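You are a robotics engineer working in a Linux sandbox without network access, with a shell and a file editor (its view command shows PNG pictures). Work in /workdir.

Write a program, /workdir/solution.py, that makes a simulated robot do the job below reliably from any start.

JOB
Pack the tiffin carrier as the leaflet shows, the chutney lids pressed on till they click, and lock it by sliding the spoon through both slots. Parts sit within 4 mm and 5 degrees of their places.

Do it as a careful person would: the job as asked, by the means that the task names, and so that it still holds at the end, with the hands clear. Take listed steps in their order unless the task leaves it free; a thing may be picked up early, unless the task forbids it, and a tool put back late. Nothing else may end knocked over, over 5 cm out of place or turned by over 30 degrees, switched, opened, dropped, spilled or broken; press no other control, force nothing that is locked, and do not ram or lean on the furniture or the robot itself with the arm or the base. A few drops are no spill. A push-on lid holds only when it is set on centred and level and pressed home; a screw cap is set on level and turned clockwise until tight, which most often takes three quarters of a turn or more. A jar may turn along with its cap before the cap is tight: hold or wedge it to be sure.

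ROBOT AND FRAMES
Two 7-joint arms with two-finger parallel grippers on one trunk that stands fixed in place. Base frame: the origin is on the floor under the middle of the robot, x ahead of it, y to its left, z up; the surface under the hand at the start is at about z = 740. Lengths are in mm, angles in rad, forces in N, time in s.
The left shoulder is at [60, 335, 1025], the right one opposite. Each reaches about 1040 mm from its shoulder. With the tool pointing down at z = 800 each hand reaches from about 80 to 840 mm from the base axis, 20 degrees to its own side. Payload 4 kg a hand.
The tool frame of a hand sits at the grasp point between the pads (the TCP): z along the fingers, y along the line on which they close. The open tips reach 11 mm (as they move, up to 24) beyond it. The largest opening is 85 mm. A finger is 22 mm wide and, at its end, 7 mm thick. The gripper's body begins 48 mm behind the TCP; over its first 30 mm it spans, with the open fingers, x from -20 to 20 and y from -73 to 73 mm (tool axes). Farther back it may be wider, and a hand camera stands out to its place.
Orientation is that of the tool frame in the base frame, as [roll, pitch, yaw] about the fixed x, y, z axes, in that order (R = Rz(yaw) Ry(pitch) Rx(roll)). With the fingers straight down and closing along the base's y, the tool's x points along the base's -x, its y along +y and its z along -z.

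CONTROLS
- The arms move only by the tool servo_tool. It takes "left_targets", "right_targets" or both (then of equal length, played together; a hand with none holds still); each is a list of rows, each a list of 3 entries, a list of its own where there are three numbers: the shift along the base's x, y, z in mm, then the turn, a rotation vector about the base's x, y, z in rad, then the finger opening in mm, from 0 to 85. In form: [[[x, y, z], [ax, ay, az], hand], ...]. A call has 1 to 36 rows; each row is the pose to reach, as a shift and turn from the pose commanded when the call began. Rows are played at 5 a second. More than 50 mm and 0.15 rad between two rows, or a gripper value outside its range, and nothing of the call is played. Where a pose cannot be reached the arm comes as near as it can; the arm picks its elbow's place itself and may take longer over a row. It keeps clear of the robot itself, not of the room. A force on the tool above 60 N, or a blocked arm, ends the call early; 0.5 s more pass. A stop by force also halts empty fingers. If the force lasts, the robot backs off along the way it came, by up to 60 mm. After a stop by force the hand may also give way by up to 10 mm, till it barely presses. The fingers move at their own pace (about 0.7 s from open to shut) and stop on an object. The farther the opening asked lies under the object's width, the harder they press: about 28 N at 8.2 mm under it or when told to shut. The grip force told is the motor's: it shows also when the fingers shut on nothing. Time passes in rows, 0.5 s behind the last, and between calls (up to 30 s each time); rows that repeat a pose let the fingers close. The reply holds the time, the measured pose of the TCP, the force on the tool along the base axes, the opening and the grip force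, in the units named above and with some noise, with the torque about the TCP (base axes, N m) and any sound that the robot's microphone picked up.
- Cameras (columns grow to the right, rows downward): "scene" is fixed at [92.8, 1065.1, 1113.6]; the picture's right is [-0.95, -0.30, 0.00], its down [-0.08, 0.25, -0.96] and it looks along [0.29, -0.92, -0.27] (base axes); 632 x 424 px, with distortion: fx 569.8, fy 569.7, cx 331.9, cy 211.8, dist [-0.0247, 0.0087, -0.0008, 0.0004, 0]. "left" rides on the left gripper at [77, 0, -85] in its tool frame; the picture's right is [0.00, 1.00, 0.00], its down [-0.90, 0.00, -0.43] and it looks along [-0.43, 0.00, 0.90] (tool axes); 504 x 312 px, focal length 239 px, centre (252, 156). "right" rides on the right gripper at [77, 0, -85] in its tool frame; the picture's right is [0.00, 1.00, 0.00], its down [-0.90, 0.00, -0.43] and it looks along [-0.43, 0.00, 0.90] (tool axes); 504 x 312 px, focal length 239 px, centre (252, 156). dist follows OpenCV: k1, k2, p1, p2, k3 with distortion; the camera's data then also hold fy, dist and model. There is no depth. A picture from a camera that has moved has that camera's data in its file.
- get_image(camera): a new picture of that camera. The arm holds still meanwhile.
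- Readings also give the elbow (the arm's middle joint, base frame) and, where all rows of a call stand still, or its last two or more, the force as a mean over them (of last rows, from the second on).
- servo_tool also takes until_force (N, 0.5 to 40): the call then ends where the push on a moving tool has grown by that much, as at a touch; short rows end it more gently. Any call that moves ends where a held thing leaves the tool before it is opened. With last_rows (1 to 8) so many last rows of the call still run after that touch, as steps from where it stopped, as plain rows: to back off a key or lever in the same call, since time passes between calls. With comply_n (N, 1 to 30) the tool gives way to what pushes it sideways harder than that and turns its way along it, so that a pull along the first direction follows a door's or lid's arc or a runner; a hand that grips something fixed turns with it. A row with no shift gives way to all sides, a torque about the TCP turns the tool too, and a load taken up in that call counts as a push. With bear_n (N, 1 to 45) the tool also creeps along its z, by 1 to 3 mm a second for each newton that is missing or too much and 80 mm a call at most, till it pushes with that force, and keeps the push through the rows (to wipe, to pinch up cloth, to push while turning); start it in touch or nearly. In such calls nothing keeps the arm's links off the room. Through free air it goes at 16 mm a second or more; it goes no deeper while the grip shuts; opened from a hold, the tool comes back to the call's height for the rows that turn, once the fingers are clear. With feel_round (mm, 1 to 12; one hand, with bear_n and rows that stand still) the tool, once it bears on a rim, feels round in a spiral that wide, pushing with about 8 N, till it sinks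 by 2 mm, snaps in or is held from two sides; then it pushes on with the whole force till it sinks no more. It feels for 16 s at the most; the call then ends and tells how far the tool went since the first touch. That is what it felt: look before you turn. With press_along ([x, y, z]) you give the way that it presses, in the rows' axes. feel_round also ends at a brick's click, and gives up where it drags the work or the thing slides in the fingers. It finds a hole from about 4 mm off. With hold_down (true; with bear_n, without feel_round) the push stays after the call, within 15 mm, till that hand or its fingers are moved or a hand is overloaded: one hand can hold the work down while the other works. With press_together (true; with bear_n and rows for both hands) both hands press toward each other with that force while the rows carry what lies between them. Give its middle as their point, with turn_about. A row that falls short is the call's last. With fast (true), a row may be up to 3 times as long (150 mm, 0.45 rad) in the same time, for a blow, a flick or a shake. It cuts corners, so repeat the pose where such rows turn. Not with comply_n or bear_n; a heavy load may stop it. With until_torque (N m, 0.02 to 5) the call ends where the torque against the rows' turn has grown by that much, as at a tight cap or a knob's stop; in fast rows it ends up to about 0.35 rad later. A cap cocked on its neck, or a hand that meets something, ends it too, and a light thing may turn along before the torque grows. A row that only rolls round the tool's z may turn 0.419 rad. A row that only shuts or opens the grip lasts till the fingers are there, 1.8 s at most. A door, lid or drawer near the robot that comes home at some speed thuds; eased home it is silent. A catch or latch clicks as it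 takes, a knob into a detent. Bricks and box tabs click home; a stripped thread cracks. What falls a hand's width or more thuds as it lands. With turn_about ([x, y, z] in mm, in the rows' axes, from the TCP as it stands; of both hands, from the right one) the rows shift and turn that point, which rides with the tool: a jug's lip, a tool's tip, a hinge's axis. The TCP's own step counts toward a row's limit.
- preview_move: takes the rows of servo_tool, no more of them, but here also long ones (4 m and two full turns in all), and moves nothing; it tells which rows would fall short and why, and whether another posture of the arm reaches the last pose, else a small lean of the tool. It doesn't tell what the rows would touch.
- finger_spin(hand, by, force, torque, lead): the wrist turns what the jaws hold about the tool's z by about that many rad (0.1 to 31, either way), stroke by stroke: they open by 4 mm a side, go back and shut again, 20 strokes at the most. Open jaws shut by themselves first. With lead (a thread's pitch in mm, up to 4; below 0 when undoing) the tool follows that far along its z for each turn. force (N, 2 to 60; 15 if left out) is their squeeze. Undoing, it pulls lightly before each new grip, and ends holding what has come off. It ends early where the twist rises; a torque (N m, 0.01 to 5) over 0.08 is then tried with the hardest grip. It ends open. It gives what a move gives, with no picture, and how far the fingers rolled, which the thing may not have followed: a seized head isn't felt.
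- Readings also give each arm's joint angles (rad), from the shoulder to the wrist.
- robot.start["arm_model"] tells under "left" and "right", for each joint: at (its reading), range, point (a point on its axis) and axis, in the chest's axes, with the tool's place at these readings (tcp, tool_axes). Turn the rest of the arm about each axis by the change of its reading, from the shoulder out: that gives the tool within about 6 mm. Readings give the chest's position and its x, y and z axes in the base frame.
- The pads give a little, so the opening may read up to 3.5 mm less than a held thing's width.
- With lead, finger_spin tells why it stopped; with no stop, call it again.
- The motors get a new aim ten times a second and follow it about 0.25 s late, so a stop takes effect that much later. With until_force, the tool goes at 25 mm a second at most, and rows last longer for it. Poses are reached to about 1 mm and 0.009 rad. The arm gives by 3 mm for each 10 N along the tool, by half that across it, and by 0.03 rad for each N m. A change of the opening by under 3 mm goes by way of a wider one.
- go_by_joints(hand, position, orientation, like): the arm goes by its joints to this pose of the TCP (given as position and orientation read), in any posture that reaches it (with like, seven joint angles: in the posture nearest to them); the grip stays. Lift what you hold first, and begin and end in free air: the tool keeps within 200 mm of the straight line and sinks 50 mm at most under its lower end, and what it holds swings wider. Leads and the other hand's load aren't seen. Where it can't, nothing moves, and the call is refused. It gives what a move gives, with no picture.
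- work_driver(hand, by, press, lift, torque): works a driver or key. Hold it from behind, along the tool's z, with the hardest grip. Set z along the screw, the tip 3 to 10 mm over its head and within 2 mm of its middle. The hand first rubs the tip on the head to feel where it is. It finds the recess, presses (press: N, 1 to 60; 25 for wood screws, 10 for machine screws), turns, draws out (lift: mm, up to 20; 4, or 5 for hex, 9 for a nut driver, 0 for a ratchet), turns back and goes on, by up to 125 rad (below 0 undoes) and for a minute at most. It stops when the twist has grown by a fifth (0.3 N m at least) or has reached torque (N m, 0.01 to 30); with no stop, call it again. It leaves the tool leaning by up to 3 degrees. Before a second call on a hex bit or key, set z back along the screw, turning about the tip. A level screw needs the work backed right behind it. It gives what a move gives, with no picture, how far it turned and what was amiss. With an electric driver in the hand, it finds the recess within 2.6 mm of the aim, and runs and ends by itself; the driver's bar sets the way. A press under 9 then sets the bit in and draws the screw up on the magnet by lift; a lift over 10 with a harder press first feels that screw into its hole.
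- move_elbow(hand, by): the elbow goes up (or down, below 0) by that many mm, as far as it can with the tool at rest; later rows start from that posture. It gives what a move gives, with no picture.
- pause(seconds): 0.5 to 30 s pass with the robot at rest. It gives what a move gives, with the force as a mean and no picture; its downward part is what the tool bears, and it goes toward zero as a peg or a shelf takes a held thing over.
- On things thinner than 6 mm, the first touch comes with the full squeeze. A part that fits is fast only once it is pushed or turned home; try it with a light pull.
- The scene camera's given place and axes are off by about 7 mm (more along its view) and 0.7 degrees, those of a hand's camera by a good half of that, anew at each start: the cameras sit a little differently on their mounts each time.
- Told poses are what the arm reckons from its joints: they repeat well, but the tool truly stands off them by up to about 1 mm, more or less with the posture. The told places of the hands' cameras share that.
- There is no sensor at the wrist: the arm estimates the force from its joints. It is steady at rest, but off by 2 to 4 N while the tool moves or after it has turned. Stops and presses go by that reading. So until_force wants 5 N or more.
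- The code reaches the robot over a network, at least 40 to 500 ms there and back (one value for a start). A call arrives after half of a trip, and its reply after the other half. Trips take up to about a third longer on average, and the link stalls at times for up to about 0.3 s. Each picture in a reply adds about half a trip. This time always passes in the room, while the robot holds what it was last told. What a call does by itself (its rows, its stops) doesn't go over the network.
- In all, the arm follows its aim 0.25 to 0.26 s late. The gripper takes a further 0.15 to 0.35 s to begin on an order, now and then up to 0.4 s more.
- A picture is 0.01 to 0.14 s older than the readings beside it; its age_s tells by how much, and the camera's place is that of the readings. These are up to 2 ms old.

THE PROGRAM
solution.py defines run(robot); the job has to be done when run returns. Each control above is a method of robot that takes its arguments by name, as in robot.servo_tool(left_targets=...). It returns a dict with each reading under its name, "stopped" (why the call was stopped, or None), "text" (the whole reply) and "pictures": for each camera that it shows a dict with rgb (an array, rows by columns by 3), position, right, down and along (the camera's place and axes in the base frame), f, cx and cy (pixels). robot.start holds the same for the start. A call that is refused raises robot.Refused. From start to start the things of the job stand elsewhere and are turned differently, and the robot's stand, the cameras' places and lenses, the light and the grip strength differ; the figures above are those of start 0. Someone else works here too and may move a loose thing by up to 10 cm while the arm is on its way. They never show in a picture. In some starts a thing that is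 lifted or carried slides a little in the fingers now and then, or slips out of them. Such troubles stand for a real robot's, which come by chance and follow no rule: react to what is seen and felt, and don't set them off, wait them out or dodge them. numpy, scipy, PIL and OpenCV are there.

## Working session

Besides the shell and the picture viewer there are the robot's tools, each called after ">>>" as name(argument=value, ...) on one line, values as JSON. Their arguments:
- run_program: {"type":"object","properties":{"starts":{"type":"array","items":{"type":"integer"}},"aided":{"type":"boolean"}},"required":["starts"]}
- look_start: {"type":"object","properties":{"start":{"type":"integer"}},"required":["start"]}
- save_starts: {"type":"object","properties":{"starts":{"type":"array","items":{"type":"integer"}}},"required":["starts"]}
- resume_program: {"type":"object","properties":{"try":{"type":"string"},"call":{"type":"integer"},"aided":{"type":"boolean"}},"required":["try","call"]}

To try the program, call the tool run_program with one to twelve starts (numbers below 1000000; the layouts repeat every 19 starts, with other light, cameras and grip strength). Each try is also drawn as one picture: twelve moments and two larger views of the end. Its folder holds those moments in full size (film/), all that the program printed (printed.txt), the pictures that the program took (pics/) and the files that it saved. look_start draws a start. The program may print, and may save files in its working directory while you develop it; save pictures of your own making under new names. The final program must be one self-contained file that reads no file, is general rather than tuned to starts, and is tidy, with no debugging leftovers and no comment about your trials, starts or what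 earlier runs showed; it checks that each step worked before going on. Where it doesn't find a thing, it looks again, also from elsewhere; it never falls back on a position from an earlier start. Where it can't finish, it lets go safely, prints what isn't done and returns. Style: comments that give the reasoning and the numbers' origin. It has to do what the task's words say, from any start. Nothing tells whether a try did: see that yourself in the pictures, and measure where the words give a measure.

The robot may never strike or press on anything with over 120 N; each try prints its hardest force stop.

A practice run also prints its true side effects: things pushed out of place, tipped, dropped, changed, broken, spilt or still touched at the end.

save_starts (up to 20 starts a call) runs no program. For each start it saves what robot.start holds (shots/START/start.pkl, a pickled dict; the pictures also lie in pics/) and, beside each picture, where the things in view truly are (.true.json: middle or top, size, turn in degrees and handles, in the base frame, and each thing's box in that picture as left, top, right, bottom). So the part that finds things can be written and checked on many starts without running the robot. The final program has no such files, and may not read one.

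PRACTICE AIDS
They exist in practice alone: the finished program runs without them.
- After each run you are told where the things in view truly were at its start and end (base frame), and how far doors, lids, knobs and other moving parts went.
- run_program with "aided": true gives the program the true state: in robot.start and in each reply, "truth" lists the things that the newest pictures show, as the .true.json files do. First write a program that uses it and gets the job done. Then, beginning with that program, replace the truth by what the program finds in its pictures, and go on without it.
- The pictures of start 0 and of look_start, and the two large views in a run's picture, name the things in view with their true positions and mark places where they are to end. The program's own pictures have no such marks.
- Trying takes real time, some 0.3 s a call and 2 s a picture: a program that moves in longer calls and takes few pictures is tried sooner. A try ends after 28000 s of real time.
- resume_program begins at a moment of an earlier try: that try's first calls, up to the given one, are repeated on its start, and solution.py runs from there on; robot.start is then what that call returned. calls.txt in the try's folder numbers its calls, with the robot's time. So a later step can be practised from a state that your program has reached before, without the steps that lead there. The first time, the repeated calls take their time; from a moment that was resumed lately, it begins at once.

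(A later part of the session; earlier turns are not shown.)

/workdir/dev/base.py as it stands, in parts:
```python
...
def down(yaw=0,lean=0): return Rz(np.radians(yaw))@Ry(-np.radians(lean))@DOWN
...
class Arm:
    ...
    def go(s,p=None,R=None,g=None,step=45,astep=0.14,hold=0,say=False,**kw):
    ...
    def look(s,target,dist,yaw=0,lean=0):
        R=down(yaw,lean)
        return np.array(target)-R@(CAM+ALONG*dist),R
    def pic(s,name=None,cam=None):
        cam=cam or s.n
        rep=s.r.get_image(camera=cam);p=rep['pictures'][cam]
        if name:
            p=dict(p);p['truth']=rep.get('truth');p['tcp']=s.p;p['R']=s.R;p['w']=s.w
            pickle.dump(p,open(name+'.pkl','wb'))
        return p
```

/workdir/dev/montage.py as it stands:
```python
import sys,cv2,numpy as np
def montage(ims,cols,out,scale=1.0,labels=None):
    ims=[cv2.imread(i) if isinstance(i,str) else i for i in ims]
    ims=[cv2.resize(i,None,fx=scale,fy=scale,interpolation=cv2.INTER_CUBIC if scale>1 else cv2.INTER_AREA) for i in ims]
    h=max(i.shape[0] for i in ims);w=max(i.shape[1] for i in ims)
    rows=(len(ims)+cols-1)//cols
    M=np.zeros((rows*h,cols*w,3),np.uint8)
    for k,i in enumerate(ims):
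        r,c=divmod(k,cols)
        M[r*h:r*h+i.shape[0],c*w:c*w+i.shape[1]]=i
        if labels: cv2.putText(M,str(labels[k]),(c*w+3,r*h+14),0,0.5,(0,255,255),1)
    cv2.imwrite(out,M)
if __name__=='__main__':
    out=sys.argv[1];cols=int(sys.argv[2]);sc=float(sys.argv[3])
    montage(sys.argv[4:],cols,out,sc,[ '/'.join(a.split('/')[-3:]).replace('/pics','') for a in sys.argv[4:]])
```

>>> run_program(starts=[0], aided=true)

```text
start 0: the program ran to its end; ended at 15 s after 18 calls; force stops 0; side effects: none; picture: runs/002_start0/film.png
truly, at the start (base frame, mm): tiffin frame middle [383.0, 121.0, 845.0], turned 9.0 degrees; red-banded tin middle [474.0, 320.0, 772.0], turned -90.0 degrees; yellow-banded tin middle [324.0, 490.0, 772.0], turned -90.0 degrees; green-banded tin middle [324.0, 320.0, 772.0], turned -90.0 degrees; fried pakoda middle [249.0, 191.0, 752.0], turned -59.0 degrees; fried pakoda middle [219.0, -120.0, 752.0], turned 81.0 degrees; fried pakoda middle [570.0, -154.0, 752.0], turned -3.0 degrees; fried pakoda middle [313.0, -73.0, 756.0], turned 120.0 degrees; fried pakoda middle [257.0, 85.0, 752.0], turned 91.0 degrees; fried pakoda middle [271.0, -16.0, 756.0], turned -101.0 degrees; hard-boiled egg middle [526.0, -372.0, 760.0], turned 33.0 degrees; hard-boiled egg middle [247.0, -362.0, 760.0], turned -73.0 degrees; mint chutney pot middle [433.0, -24.0, 760.0], turned -147.0 degrees; tomato chutney pot middle [437.0, -107.0, 760.0], turned -90.0 degrees; tiffin lid middle [474.0, 490.0, 755.0], turned -90.0 degrees; locking spoon middle [501.0, -144.0, 757.0], turned -90.0 degrees
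truly, at the end (base frame, mm): tiffin frame middle [383.0, 121.0, 845.0], turned 9.0 degrees; red-banded tin middle [474.0, 320.0, 772.0], turned -90.0 degrees; yellow-banded tin middle [324.0, 490.0, 772.0], turned -90.0 degrees; green-banded tin middle [324.0, 320.0, 772.0], turned -90.0 degrees; fried pakoda middle [249.0, 191.0, 752.0], turned -59.0 degrees; fried pakoda middle [219.0, -120.0, 752.0], turned 81.0 degrees; fried pakoda middle [570.0, -154.0, 752.0], turned -3.0 degrees; fried pakoda middle [313.0, -73.0, 756.0], turned 120.0 degrees; fried pakoda middle [257.0, 85.0, 752.0], turned 91.0 degrees; fried pakoda middle [271.0, -16.0, 756.0], turned -101.0 degrees; hard-boiled egg middle [526.0, -372.0, 760.0], turned 33.0 degrees; hard-boiled egg middle [247.0, -362.0, 760.0], turned -73.0 degrees; mint chutney pot middle [433.0, -24.0, 760.0], turned -147.0 degrees; tomato chutney pot middle [437.0, -107.0, 760.0], turned -90.0 degrees; tiffin lid middle [474.0, 490.0, 755.0], turned -90.0 degrees; locking spoon middle [501.0, -144.0, 757.0], turned -90.0 degrees
'tilt': 20, 'foot_top_z': [732.0, 788.0]}, {'name': 'mint chutney pot', 'centre': [433.0, -24.0, 760.0], 'size': [46.0, 46.0, 32.0], 'yaw': -147.0, 'tilt': 0, 'foot_top_z': [744.0, 776.0]}, {'name': 'tomato chutney pot', 'centre': [437.0, -107.0, 760.0], 'size': [46.0, 46.0, 32.0], 'yaw': -90.0, 'tilt': 0, 'foot_top_z': [744.0, 776.0]}, {'name': 'tiffin lid', 'centre': [474.0, 490.0, 755.0], 'size': [160.0, 136.0, 22.0], 'yaw': -90.0, 'tilt': 0, 'foot_top_z': [744.0, 766.0]}, {'name': 'locking spoon', 'centre': [501.0, -144.0, 757.0], 'size': [225.0, 32.0, 8.0], 'yaw': -90.0, 'tilt': 0, 'foot_top_z': [753.0, 761.0]}]
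time_s: 1.5
left_position: [420.1, 186.7, 1086.9]
left_orientation: [-3.14, 0.002, -3.142]
left_wrist_force: [-0.9, -1.2, 0.0]
left_moment: [0.11, -0.1, 0.11]
left_grip_width: 85.2
left_gripper_force: 0.0
left_joint angles: [-0.065, 0.222, -0.56, 1.511, 0.119, 1.44, 2.641]
left_elbow: [149.2, 341.9, 1435.8]
right_position: [399.3, -350.8, 1099.9]
right_orientation: [3.138, 0.001, -3.142]
right_wrist_force: [1.1, 3.1, -0.9]
right_moment: [-0.26, 0.22, 0.08]
right_grip_width: 85.2
right_gripper_force: 0.1
right_joint angles: [-0.955, 0.155, -1.028, 1.595, 0.131, 1.464, 3.061]
right_elbow: [87.1, -384.1, 1440.9]
right joints allow a turn about the tool's z of: [6.109, -0.873]
chest position: [-0.0, -0.0, 1024.8]
chest axes: [[1.0, -0.0001, 0.0], [0.0001, 1.0, 0.0], [0.0, 0.0, 1.0]]
dict_keys(['stopped', 'text', 'time_s', 'left_position', 'left_orientation', 'left_wrist_force', 'left_moment', 'left_grip_width', 'left_gripper_force', 'left_joint angles', 'left_elbow', 'right_position', 'right_orientation', 'right_wrist_force', 'right_moment', 'right_grip_width', 'right_gripper_force', 'right_joint angles', 'right_elbow', "right joints allow a turn about the tool's z of", 'chest position', 'chest axes', 'truth', 'pictures'])
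left t 3.9 aim [ 532.2  105.  1033.5] at [ 532.3  104.2 1033.6] w 85.2 f [-1.  -1.6 -1.6] []
taken
left t 5.5 aim [ 653.4  215.  1020.4] at [ 653.5  214.8 1020.6] w 85.2 f [ 0.2 -1.9 -1.5] []
left t 7.1 aim [ 653.4   -5.  1020.4] at [ 653.7   -4.7 1020.1] w 85.2 f [ 0.  -1.3 -0.2] []
left t 9.0 aim [613.4 215.  951.1] at [612.6 214.2 951.4] w 85.2 f [ 0.5 -3.  -1.1] []
left t 10.7 aim [613.4  -5.  951.1] at [613.5  -4.1 950.8] w 85.2 f [ 0.3 -1.5 -2.3] []
left t 13.3 aim [604.1  -5.  915.3] at [603.9  -5.3 915.5] w 85.2 f [ 0.1 -2.5  0.8] []
left t 15.0 aim [604.1 215.  915.3] at [603.4 214.9 915.4] w 85.2 f [ 0.1 -2.4  0.2] []
```

```bash
cd /workdir && ls runs/002_start0 runs/002_start0/pics; cat runs/002_start0/calls.txt | cut -c1-150 | head; cat > dev/pv.py <<'E'
import sys,pickle,cv2
sys.path.insert(0,'/workdir/dev')
from montage import montage
out=sys.argv[1];cols=int(sys.argv[2]);sc=float(sys.argv[3])
ims=[];lab=[]
for a in sys.argv[4:]:
    im=pickle.load(open(a,'rb'))['rgb'][...,::-1].copy() if a.endswith('pkl') else cv2.imread(a)
    if sc<0: im=im[::-1,::-1].copy()
    ims.append(im);lab.append(a.split('/')[-1][:-4])
montage(ims,cols,out,abs(sc),lab)
E
cd runs/002_start0; python3 ../../dev/pv.py ../../tmp/a.png 2 -2 leaf00.pkl leaf01.pkl leaf10.pkl leaf11.pkl leaf21.pkl leaf20.pkl
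```

```text
runs/002_start0:
calls.txt
film
film.png
leaf.pkl
leaf00.pkl
leaf01.pkl
leaf10.pkl
leaf11.pkl
leaf20.pkl
leaf21.pkl
pics
printed.txt
solution.py

runs/002_start0/pics:
000_left.json
000_left.png
000_right.json
000_right.png
000_scene.json
000_scene.png
004_left.json
004_left.png
005_left.json
005_left.png
008_left.json
008_left.png
010_left.json
010_left.png
012_left.json
012_left.png
015_left.json
015_left.png
018_left.json
018_left.png
020_left.json
020_left.png
1 1.5 s servo_tool
2 2.9 s servo_tool
3 3.9 s servo_tool
4 3.9 s get_image
5 4.0 s get_image
6 5.5 s servo_tool
7 5.5 s get_image
8 7.1 s servo_tool
9 7.2 s get_image
10 9.0 s servo_tool
```

View /workdir/tmp/a.png

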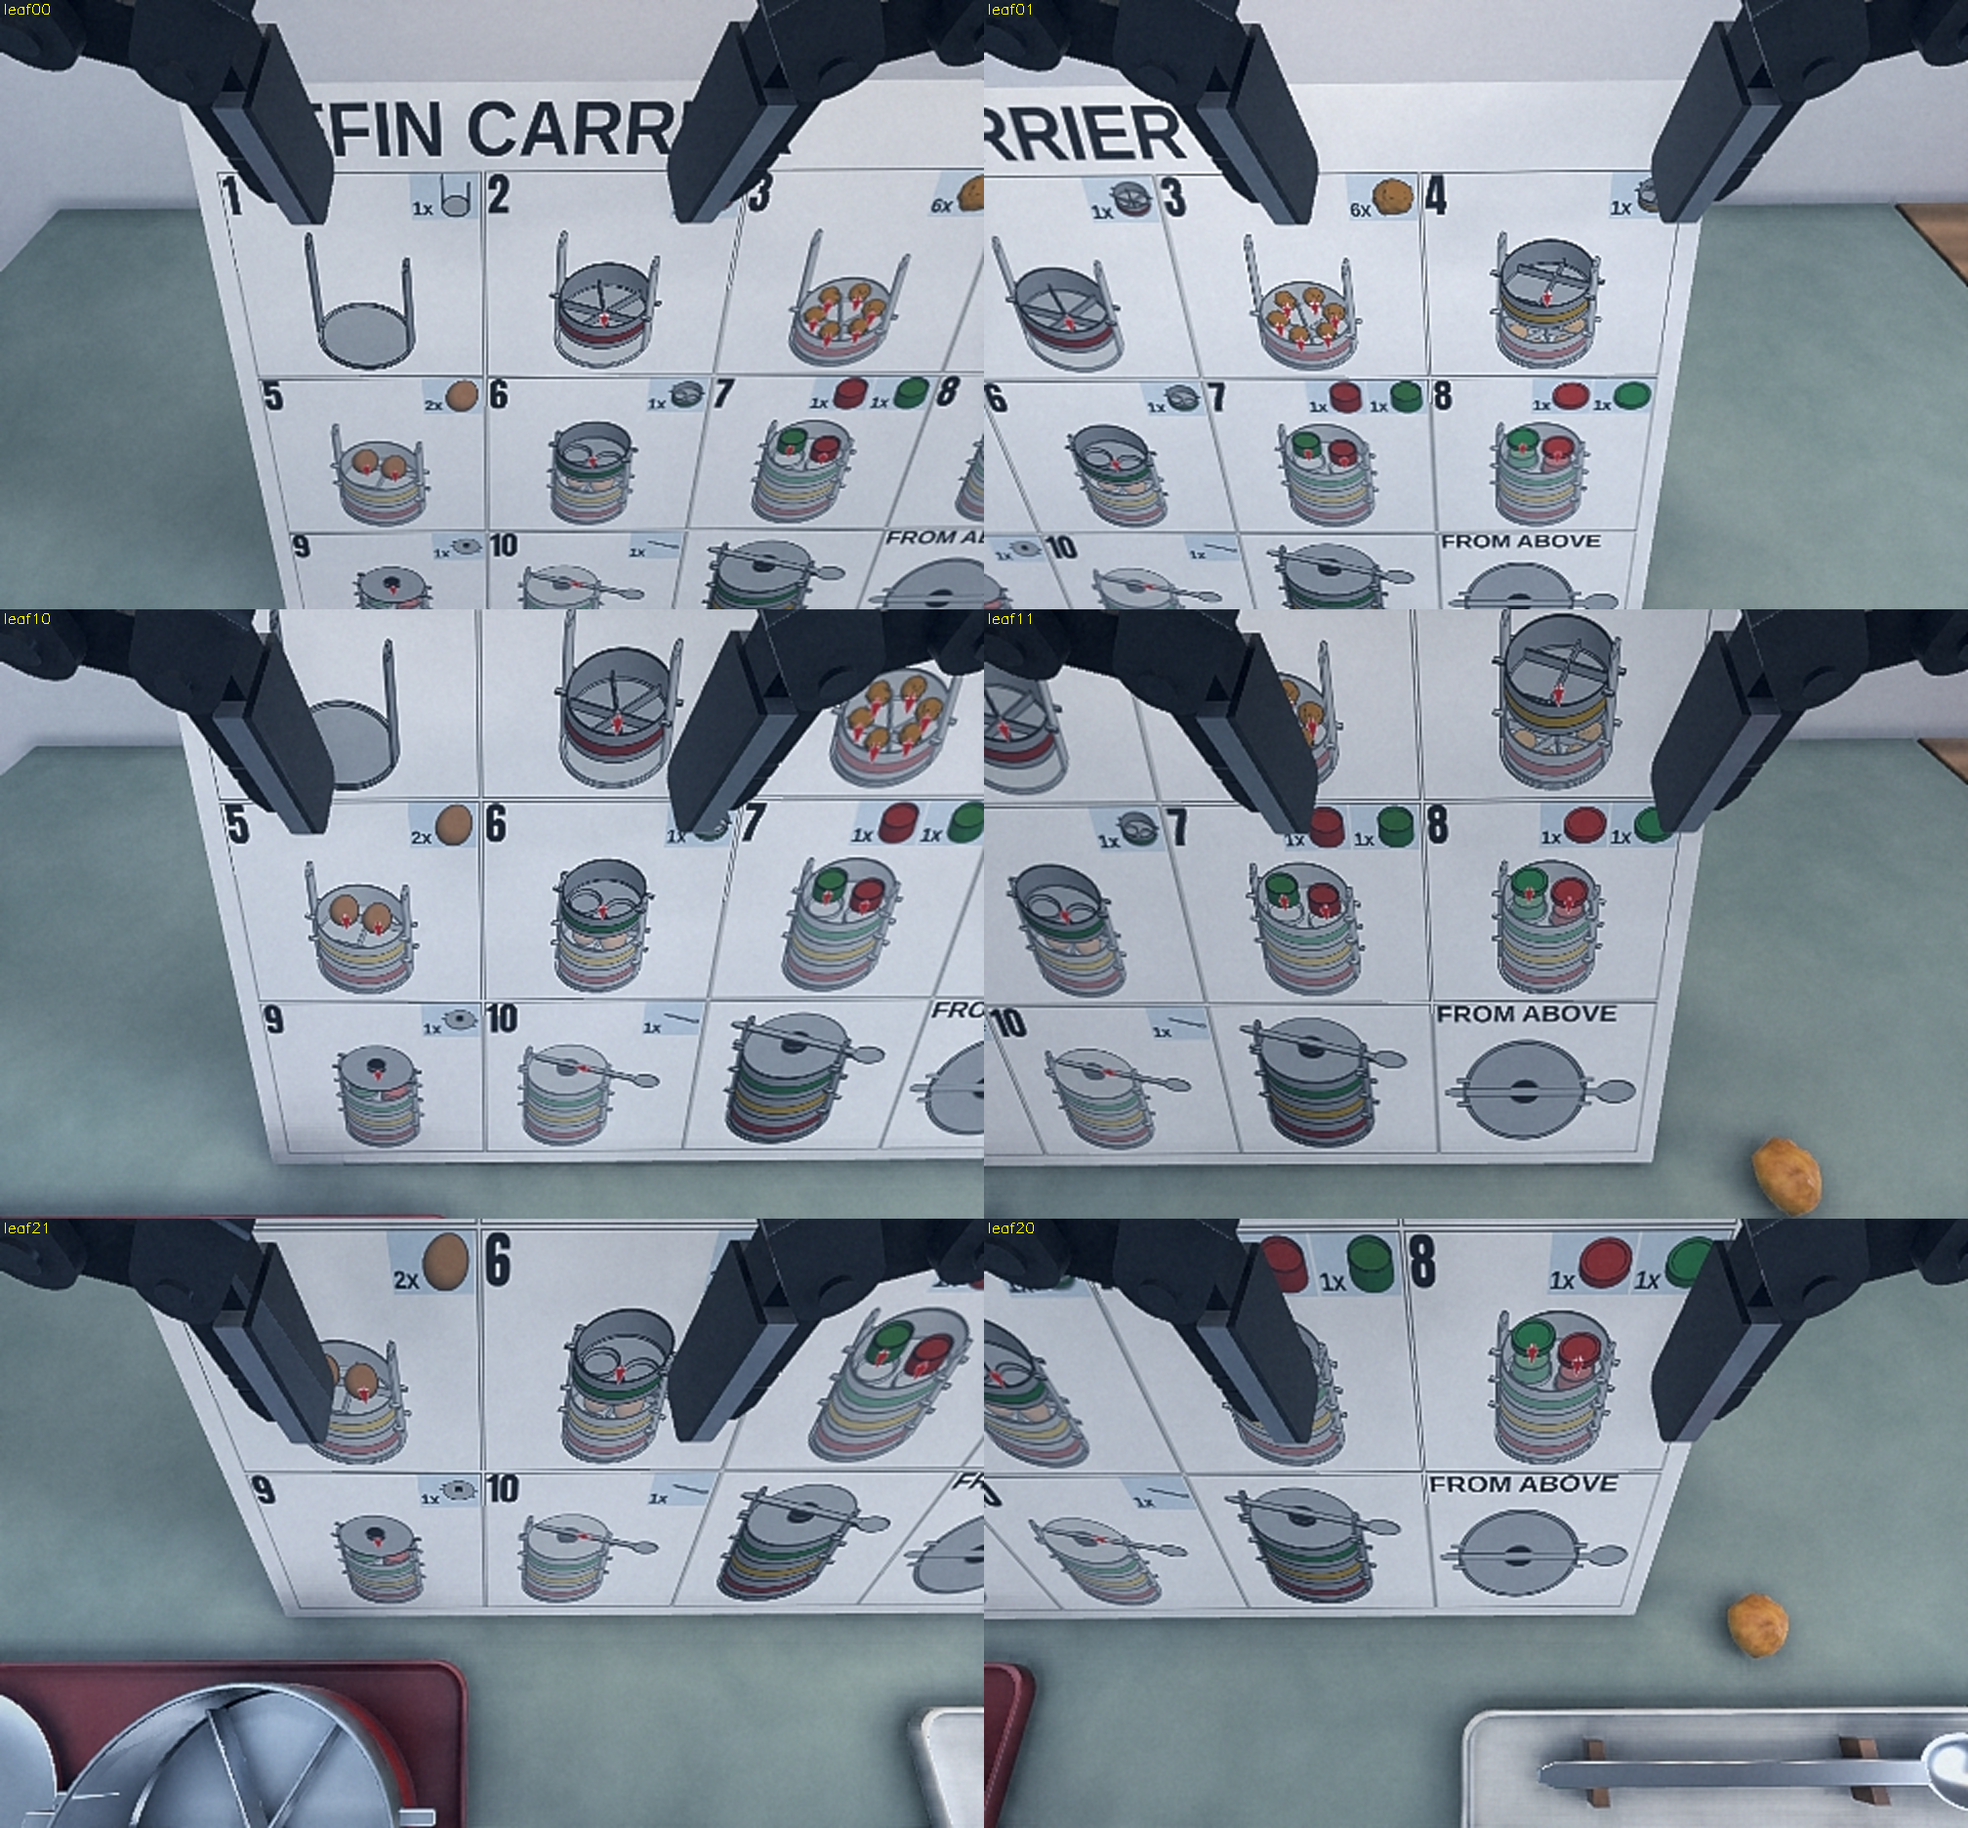

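```bash
cd /workdir && cat > dev/e2.py <<'E'
def run(robot):
    L=Arm(robot,'left');R=Arm(robot,'right')
    R.go([400,-400,1100])
    c=np.array([652,105,870.]);up=np.array([0.5,0,0.866])
    L.go([480,105,1090],down(0,25))
    for n,u,y in (('s3',68,-55),('s4',68,-160),('s8',-20,-160),('s7',-20,-55),('s5',-20,165)):
        L.go(*L.look(c+up*u+[0,y,0],150,0,30),say=True);L.pic(n)
    L.go(*L.look(c+up*-20+[0,-110,0],160,0,25))
    for n,u,y in (('s12',-105,-160),('s11',-105,-55)):
        L.go(*L.look(c+up*u+[0,y,0],150,0,30),say=True);L.pic(n)
    L.go([500,-10,1050],down(0,0))
    L.go([450,330,1050],down(0,-25.5))
    for n,xy in (('red',(474,320)),('lid',(474,490)),('yellow',(324,490)),('green',(324,320))):
        L.go(*L.look([*xy,744],220,0,-25.5),say=True);L.pic(n+'_top')
        L.go(*L.look([*xy,770],210,0,5),say=True);L.pic(n+'_a')
        L.go(*L.look([*xy,770],210,-60,5),say=True);L.pic(n+'_b')
        L.go(*L.look([*xy,770],230,-90,30),say=True);L.pic(n+'_c')
        L.go([*xy,900],down(0,-10))
    L.go([380,330,1050],down(0,-10))
    L.go(*L.look([383,121,950],170,0,-25.5),say=True);L.pic('frame_top')
    L.go(*L.look([383,121,950],170,-90,-25.5),say=True);L.pic('frame_top2')
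    L.go(*L.look([383,121,900],230,-81,20),say=True);L.pic('frame_side')
    L.go([383,121,1050],down(9,10))
    L.go(*L.look([452,132,935],170,9,25),say=True);L.pic('frame_slot')
    L.go([383,121,1050],down(9,10))
    L.go([400,400,1100],down(0,0))
    for n,xy in (('pots',(436,-65)),('plid',(440,-150)),('spoon',(501,-144)),('bowl',(501,-220)),('tip',(501,-70)),('egg',(526,-372)),('pak',(295,-45)),('cradle',(330,-243))):
        R.go(*R.look([*xy,750],175,0,-25.5),say=True);R.pic(n+'_top')
        R.go(*R.look([*xy,760],170,0,30),say=True);R.pic(n+'_a')
        R.go([*xy,860],down(0,0))
E
cat dev/base.py dev/e2.py > solution.py
```

```text
(no output)
```

>>> run_program(starts=[0], aided=true)

```text
start 0: the program ran to its end; ended at 127 s after 107 calls; force stops 0; side effects: none; picture: runs/003_start0/film.png
truly, at the start (base frame, mm): tiffin frame middle [383.0, 121.0, 845.0], turned 9.0 degrees; red-banded tin middle [474.0, 320.0, 772.0], turned -90.0 degrees; yellow-banded tin middle [324.0, 490.0, 772.0], turned -90.0 degrees; green-banded tin middle [324.0, 320.0, 772.0], turned -90.0 degrees; fried pakoda middle [249.0, 191.0, 752.0], turned -59.0 degrees; fried pakoda middle [219.0, -120.0, 752.0], turned 81.0 degrees; fried pakoda middle [570.0, -154.0, 752.0], turned -3.0 degrees; fried pakoda middle [313.0, -73.0, 756.0], turned 120.0 degrees; fried pakoda middle [257.0, 85.0, 752.0], turned 91.0 degrees; fried pakoda middle [271.0, -16.0, 756.0], turned -101.0 degrees; hard-boiled egg middle [526.0, -372.0, 760.0], turned 33.0 degrees; hard-boiled egg middle [247.0, -362.0, 760.0], turned -73.0 degrees; mint chutney pot middle [433.0, -24.0, 760.0], turned -147.0 degrees; tomato chutney pot middle [437.0, -107.0, 760.0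], turned -90.0 degrees; tiffin lid middle [474.0, 490.0, 755.0], turned -90.0 degrees; locking spoon middle [501.0, -144.0, 757.0], turned -90.0 degrees
truly, at the end (base frame, mm): tiffin frame middle [383.0, 121.0, 845.0], turned 9.0 degrees; red-banded tin middle [474.0, 320.0, 772.0], turned -90.0 degrees; yellow-banded tin middle [324.0, 490.0, 772.0], turned -90.0 degrees; green-banded tin middle [324.0, 320.0, 772.0], turned -90.0 degrees; fried pakoda middle [249.0, 191.0, 752.0], turned -59.0 degrees; fried pakoda middle [219.0, -120.0, 752.0], turned 81.0 degrees; fried pakoda middle [570.0, -154.0, 752.0], turned -3.0 degrees; fried pakoda middle [313.0, -73.0, 756.0], turned 120.0 degrees; fried pakoda middle [257.0, 85.0, 752.0], turned 91.0 degrees; fried pakoda middle [271.0, -16.0, 756.0], turned -101.0 degrees; hard-boiled egg middle [526.0, -372.0, 760.0], turned 33.0 degrees; hard-boiled egg middle [247.0, -362.0, 760.0], turned -73.0 degrees; mint chutney pot middle [433.0, -24.0, 760.0], turned -147.0 degrees; tomato chutney pot middle [437.0, -107.0, 760.0], turned -90.0 degrees; tiffin lid middle [474.0, 490.0, 755.0], turned -90.0 degrees; locking spoon middle [501.0, -144.0, 757.0], turned -90.0 degrees
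 []
left t 58.3 aim [324.  400.4 865. ] at [306.7 312.  876.1] w 85.2 f [ 0.4 -4.4 -0.4] []
left t 61.8 aim [324. 320. 900.] at [307.2 232.  911.7] w 85.2 f [-1.2 -1.6 -1.2] []
left t 63.3 aim [ 380.  330. 1050.] at [ 362.7  241.9 1062. ] w 85.2 f [-0.5 -3.9 -1.2] []
left t 64.7 aim [ 415.8  121.  1010.1] at [ 370.9  196.2 1053.2] w 85.2 f [ 0.  -0.8 -0.6] []
left t 65.6 aim [ 383.    88.2 1010.1] at [ 370.7  196.1 1054.3] w 85.2 f [ 0.2 -1.2 -0.3] []
left t 67.5 aim [ 373.2  182.9 1007.5] at [ 361.2  290.8 1051.2] w 85.2 f [-2.1 -2.3  0.1] []
left t 70.6 aim [ 383.  121. 1050.] at [ 371.6  229.6 1093. ] w 85.2 f [-0.5 -1.4 -2.3] []
left t 71.9 aim [426.8 128.  998.5] at [ 414.3  236.1 1042.6] w 85.2 f [ 0.3 -0.4 -1.1] []
left t 73.3 aim [ 383.  121. 1050.] at [ 371.4  229.5 1093.4] w 85.2 f [ 0.5  0.8 -3. ] []
left t 75.3 aim [ 400.  400. 1100.] at [ 388.   508.4 1143.4] w 85.2 f [-1.1 -2.3 -2. ] []
right t 78.6 aim [468.8 -65.  815.1] at [469.1 -65.8 815.8] w 85.2 f [ 1.3  0.6 -0.5] []
right t 82.0 aim [405.1 -65.  821. ] at [405.3 -64.5 821. ] w 85.2 f [ 1.9  0.6 -1.2] []
right t 85.7 aim [ 472.8 -150.   815.1] at [ 472.8 -150.1  815.5] w 85.2 f [ 0.9  1.5 -0.1] []
right t 89.5 aim [ 409.1 -150.   821. ] at [ 409.2 -150.4  820.9] w 85.2 f [ 1.6  1.5 -1.2] []
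right t 92.7 aim [ 533.8 -144.   815.1] at [ 533.8 -144.4  814.9] w 85.2 f [ 2.2  1.  -1.4] []
right t 94.9 aim [ 470.1 -144.   821. ] at [ 469.3 -144.   821.1] w 85.2 f [ 0.3  3.  -2.3] []
right t 98.0 aim [ 533.8 -220.   815.1] at [ 533.7 -219.6  815.1] w 85.2 f [ 2.   1.7 -1.1] []
right t 100.5 aim [ 470.1 -220.   821. ] at [ 469.  -219.7  821.3] w 85.2 f [ 0.4  0.8 -0.9] []
right t 103.7 aim [533.8 -70.  815.1] at [533.4 -69.8 815.5] w 85.2 f [ 1.4 -0.3  0.3] []
right t 106.0 aim [470.1 -70.  821. ] at [470.4 -70.1 821.8] w 85.2 f [ 1.8  1.6 -1.6] []
right t 109.9 aim [ 558.8 -372.   815.1] at [ 558.3 -371.5  815.5] w 85.2 f [ 0.6  3.  -0.7] []
right t 112.3 aim [ 495.1 -372.   821. ] at [ 495.1 -371.9  821.4] w 85.2 f [ 1.4  0.9 -2.6] []
right t 116.7 aim [327.8 -45.  815.1] at [327.5 -44.8 815. ] w 85.2 f [ 1.7  1.9 -0.1] []
right t 119.0 aim [264.1 -45.  821. ] at [264.3 -45.2 821.7] w 85.2 f [ 1.  -0.2 -1.6] []
right t 122.6 aim [ 362.8 -243.   815.1] at [ 362.9 -243.2  815.8] w 85.2 f [ 1.7  1.1 -0.2] []
right t 124.7 aim [ 299.1 -243.   821. ] at [ 319.9 -243.   820. ] w 85.2 f [ 1.3  2.1 -2. ] []
right t 126.7 aim [ 330. -243.  860.] at [ 350.8 -242.6  858.8] w 85.2 f [ 0.8  1.8 -0.1] []
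```

```bash
cd /workdir/runs/003_start0; python3 - <<'E'
import pickle,cv2,sys
sys.path.insert(0,'/workdir/dev')
from montage import montage
ims=[]
for n in 's3 s4 s5 s7 s11 s12'.split():
    im=pickle.load(open(n+'.pkl','rb'))['rgb'][::-1,::-1,::-1][70:250,152:352].copy()
    ims.append(im)
montage(ims,3,'/workdir/tmp/a.png',3)
E
```

```text
(no output)
```

View /workdir/tmp/a.png

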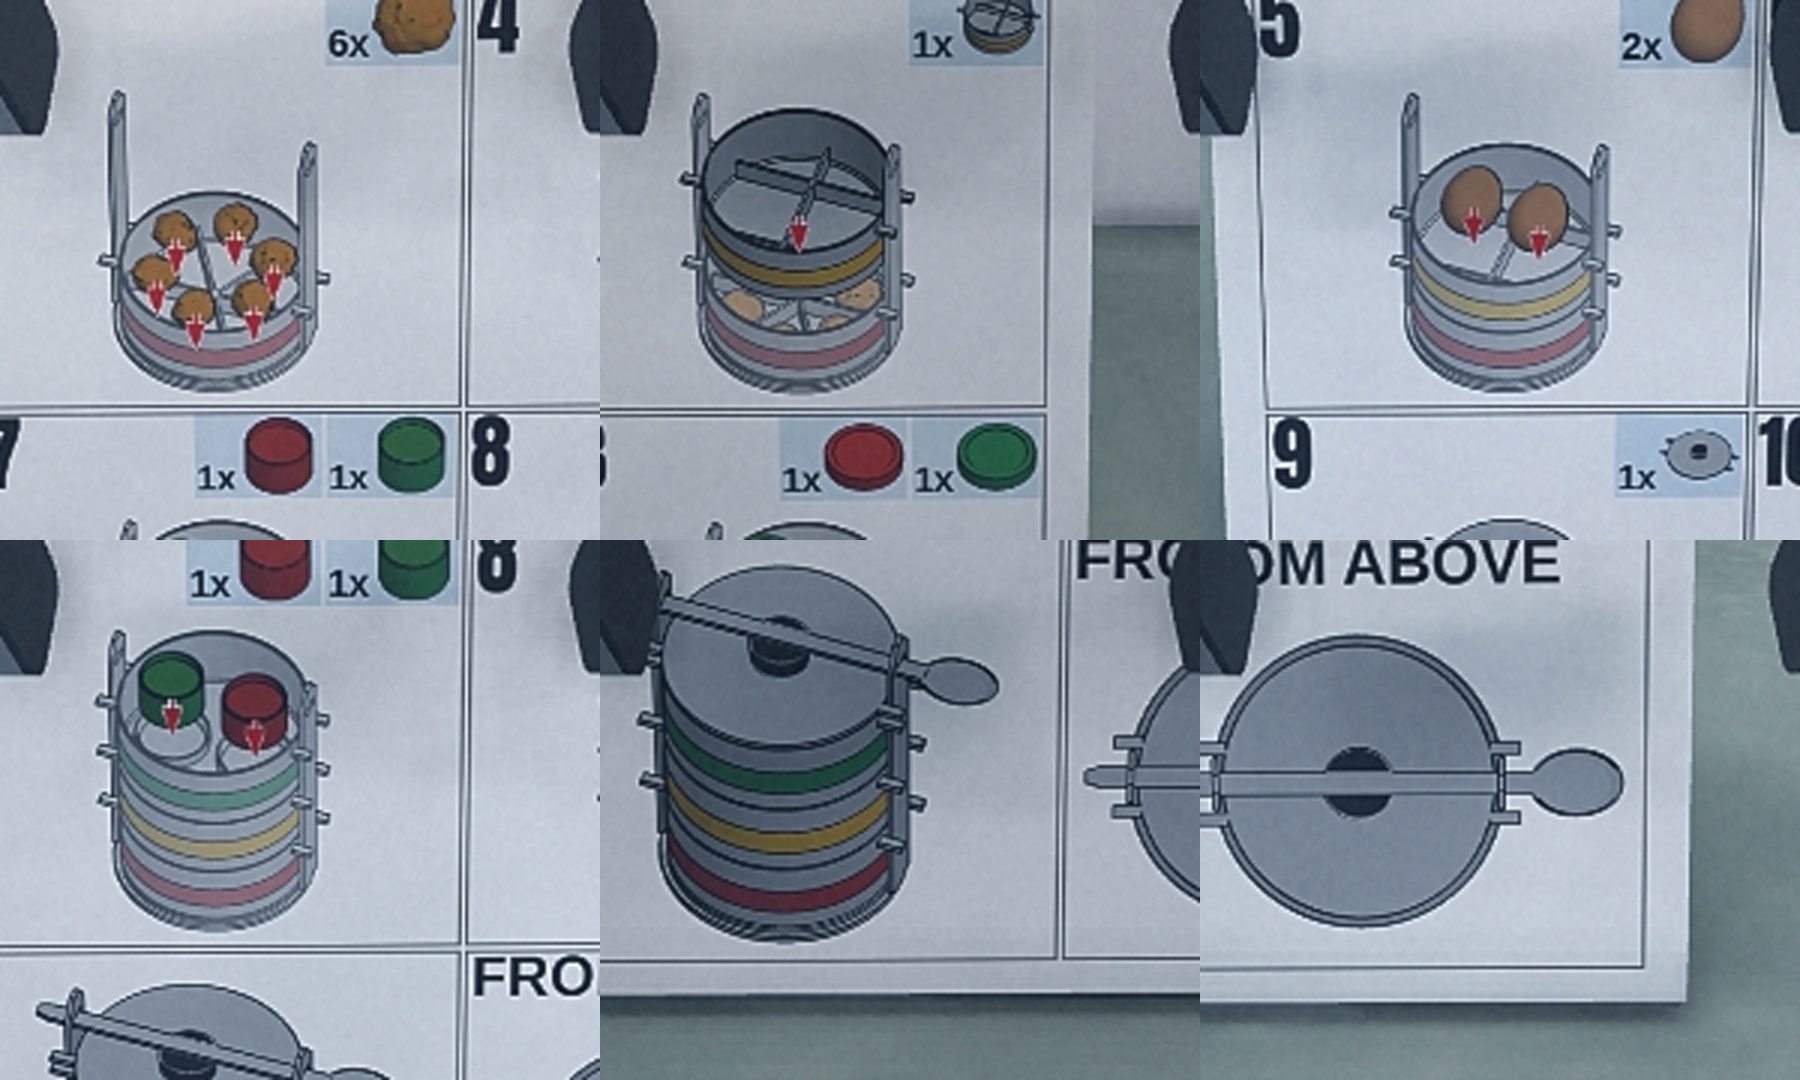

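```bash
cd /workdir/runs/003_start0; head -28 printed.txt | cut -c1-80; python3 ../../dev/pv.py ../../tmp/a.png 3 1.3 red_top.pkl red_a.pkl red_b.pkl yellow_top.pkl yellow_a.pkl yellow_b.pkl green_top.pkl lid_top.pkl lid_c.pkl
```

```text
left t 5.7 aim [671.5  50.  978.6] at [671.5  50.  977.9] w 85.2 f [ 0.3 -1.2 -2
left t 6.9 aim [671.5 -55.  978.6] at [671.7 -54.4 978. ] w 85.2 f [ 1.  -1.7 -2
left t 8.2 aim [627.5 -55.  902.4] at [627.1 -55.5 902.5] w 85.2 f [ 0.9 -1.4 -2
left t 9.4 aim [627.5  50.  902.4] at [627.2  49.9 902.2] w 85.2 f [ 0.  -1.5 -0
left t 11.1 aim [627.5 270.  902.4] at [627.1 270.2 903.1] w 85.2 f [ 1.  -2.9 -
left t 14.6 aim [585.  -55.  828.8] at [586.  -54.7 829.3] w 85.2 f [-0.3 -1.2 -
left t 15.9 aim [585.   50.  828.8] at [584.   50.  829.2] w 85.2 f [ 0.3 -0.9 -
left t 21.9 aim [506.8 320.  854.1] at [506.8 320.2 853.9] w 85.2 f [-1.5 -2.2 -
left t 23.4 aim [451.4 320.  872.8] at [451.1 320.3 872.9] w 85.2 f [ 0.8 -2.2 -
left t 25.9 aim [462.7 339.5 872.8] at [462.9 339.2 872.9] w 85.2 f [ 0.3 -2.6  
left t 27.2 aim [474.  400.4 865. ] at [463.4 347.7 871.7] w 85.2 f [-1.5 -3.6 -
left t 30.5 aim [474. 320. 900.] at [464.2 267.1 906.8] w 85.2 f [ 0.9 -2.3 -1.6
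left t 32.1 aim [506.8 490.  854.1] at [496.5 437.1 861.6] w 85.2 f [-0.2 -2.7  
left t 33.6 aim [451.4 490.  872.8] at [441.1 436.9 880.4] w 85.2 f [-0.7 -1.9 -
left t 35.9 aim [462.7 509.5 872.8] at [452.3 457.3 879.8] w 85.2 f [-0.7 -2.1  
left t 37.7 aim [474.  570.4 865. ] at [456.6 481.8 876.6] w 85.2 f [-2.1 -5.2  
left t 41.0 aim [474. 490. 900.] at [457.4 401.9 911.1] w 85.2 f [-0.3 -2.9 -1.7
left t 42.1 aim [356.8 490.  854.1] at [339.8 402.3 865.8] w 85.2 f [ 0.3 -2.6 -
left t 43.8 aim [301.4 490.  872.8] at [283.9 401.7 884. ] w 85.2 f [ 0.4 -2.  -
left t 46.1 aim [312.7 509.5 872.8] at [296.  421.3 883.9] w 85.2 f [ 0.6 -3.4  
left t 48.0 aim [324.  570.4 865. ] at [306.7 482.6 876.8] w 85.2 f [ 0.8 -3.3 -
left t 51.3 aim [324. 490. 900.] at [307.4 401.9 911.7] w 85.2 f [ 0.6 -2.  -1. 
left t 52.8 aim [356.8 320.  854.1] at [339.6 231.5 864.8] w 85.2 f [-1.5 -0.3  
left t 54.3 aim [301.4 320.  872.8] at [283.9 232.  884.1] w 85.2 f [-0.7 -1.5 -
left t 56.6 aim [312.7 339.5 872.8] at [295.7 251.4 884. ] w 85.2 f [ 1.3 -2.  -
left t 58.3 aim [324.  400.4 865. ] at [306.7 312.  876.1] w 85.2 f [ 0.4 -4.4 -
left t 61.8 aim [324. 320. 900.] at [307.2 232.  911.7] w 85.2 f [-1.2 -1.6 -1.2
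left t 63.3 aim [ 380.  330. 1050.] at [ 362.7  241.9 1062. ] w 85.2 f [-0.5 -3.
```

View /workdir/tmp/a.png

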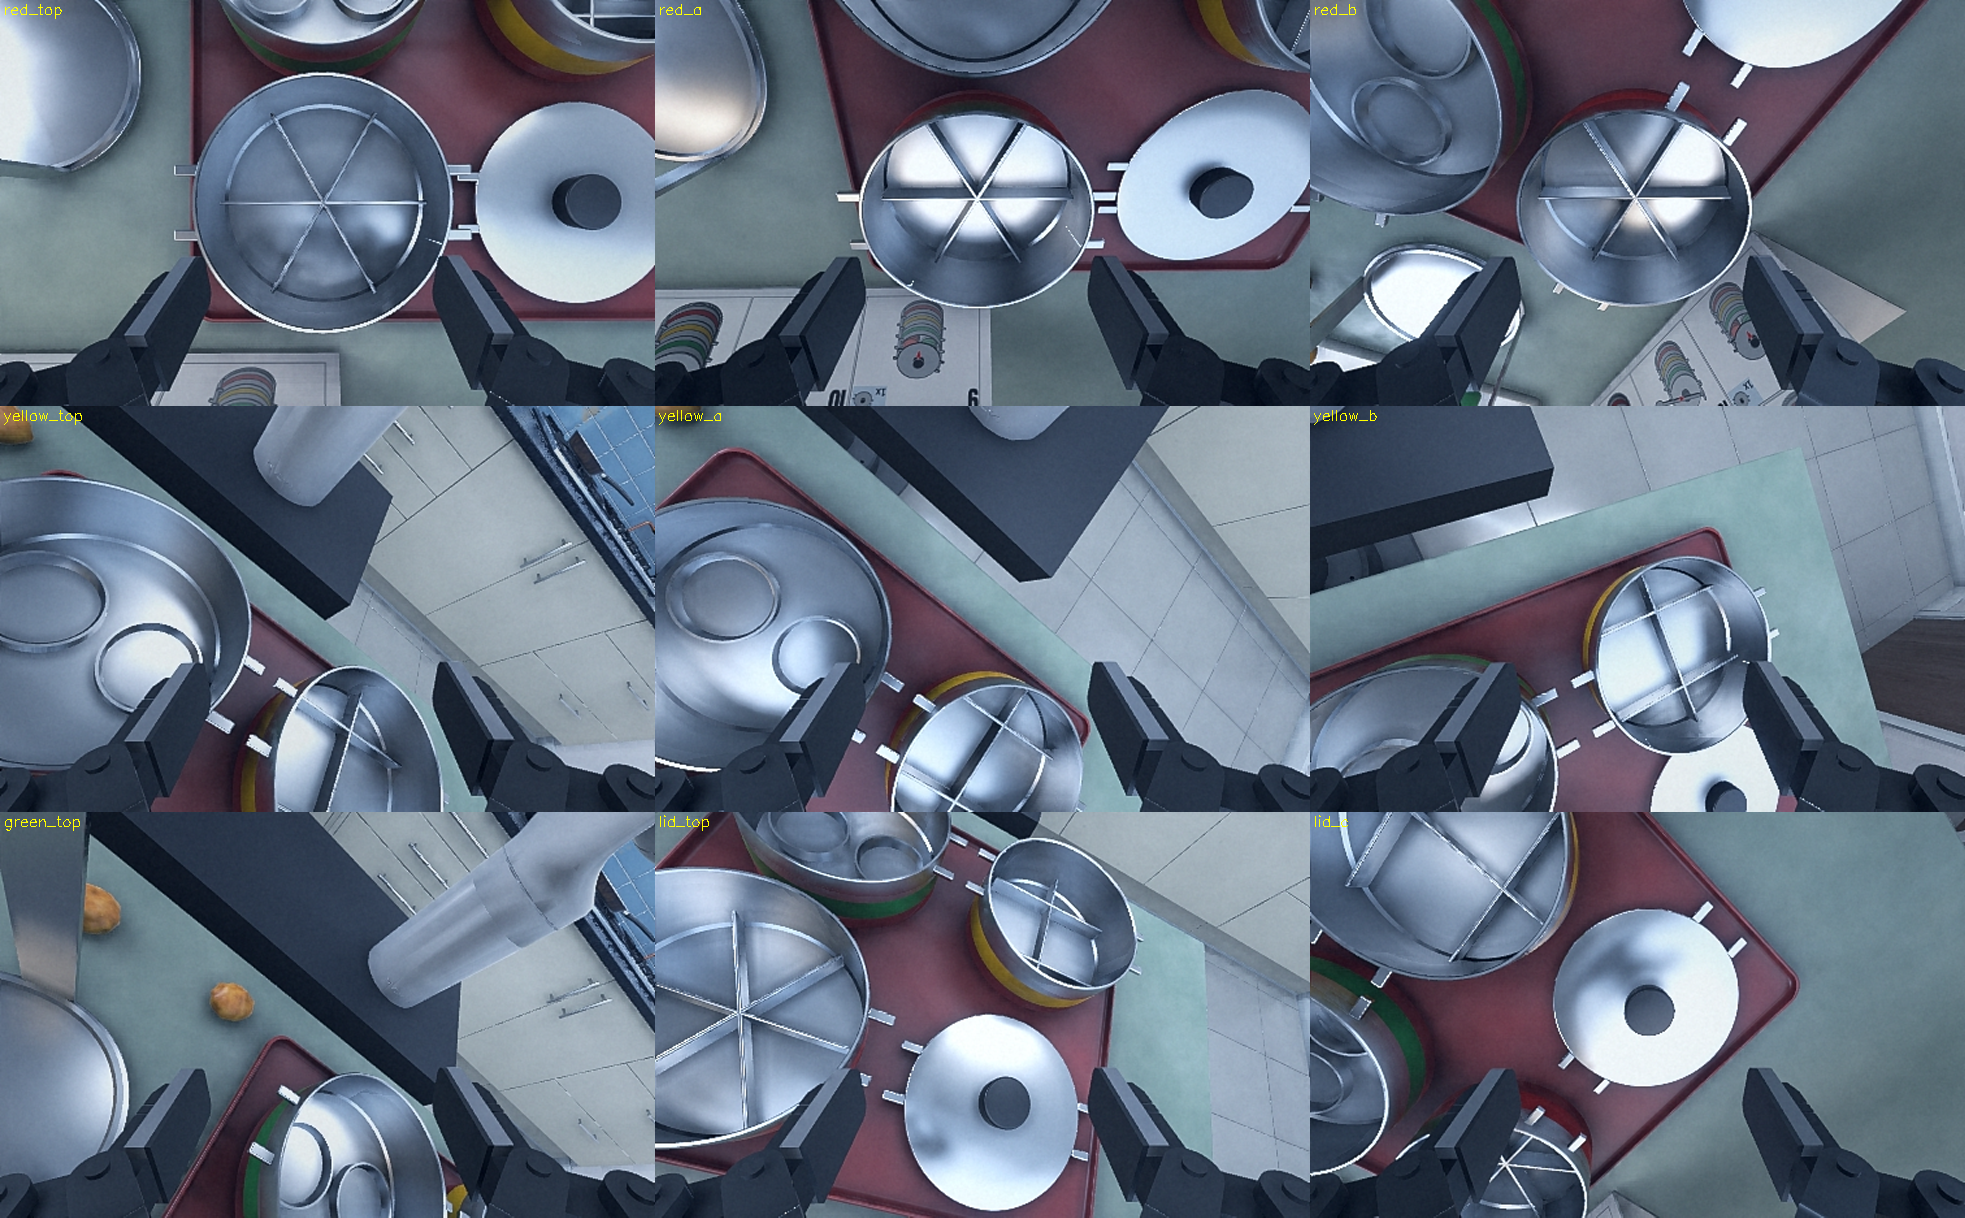

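```bash
cd /workdir/runs/003_start0; python3 ../../dev/pv.py ../../tmp/a.png 3 1.3 pots_top.pkl pots_a.pkl plid_top.pkl plid_a.pkl spoon_top.pkl bowl_a.pkl egg_top.pkl pak_top.pkl cradle_top.pkl
```

```text
(no output)
```

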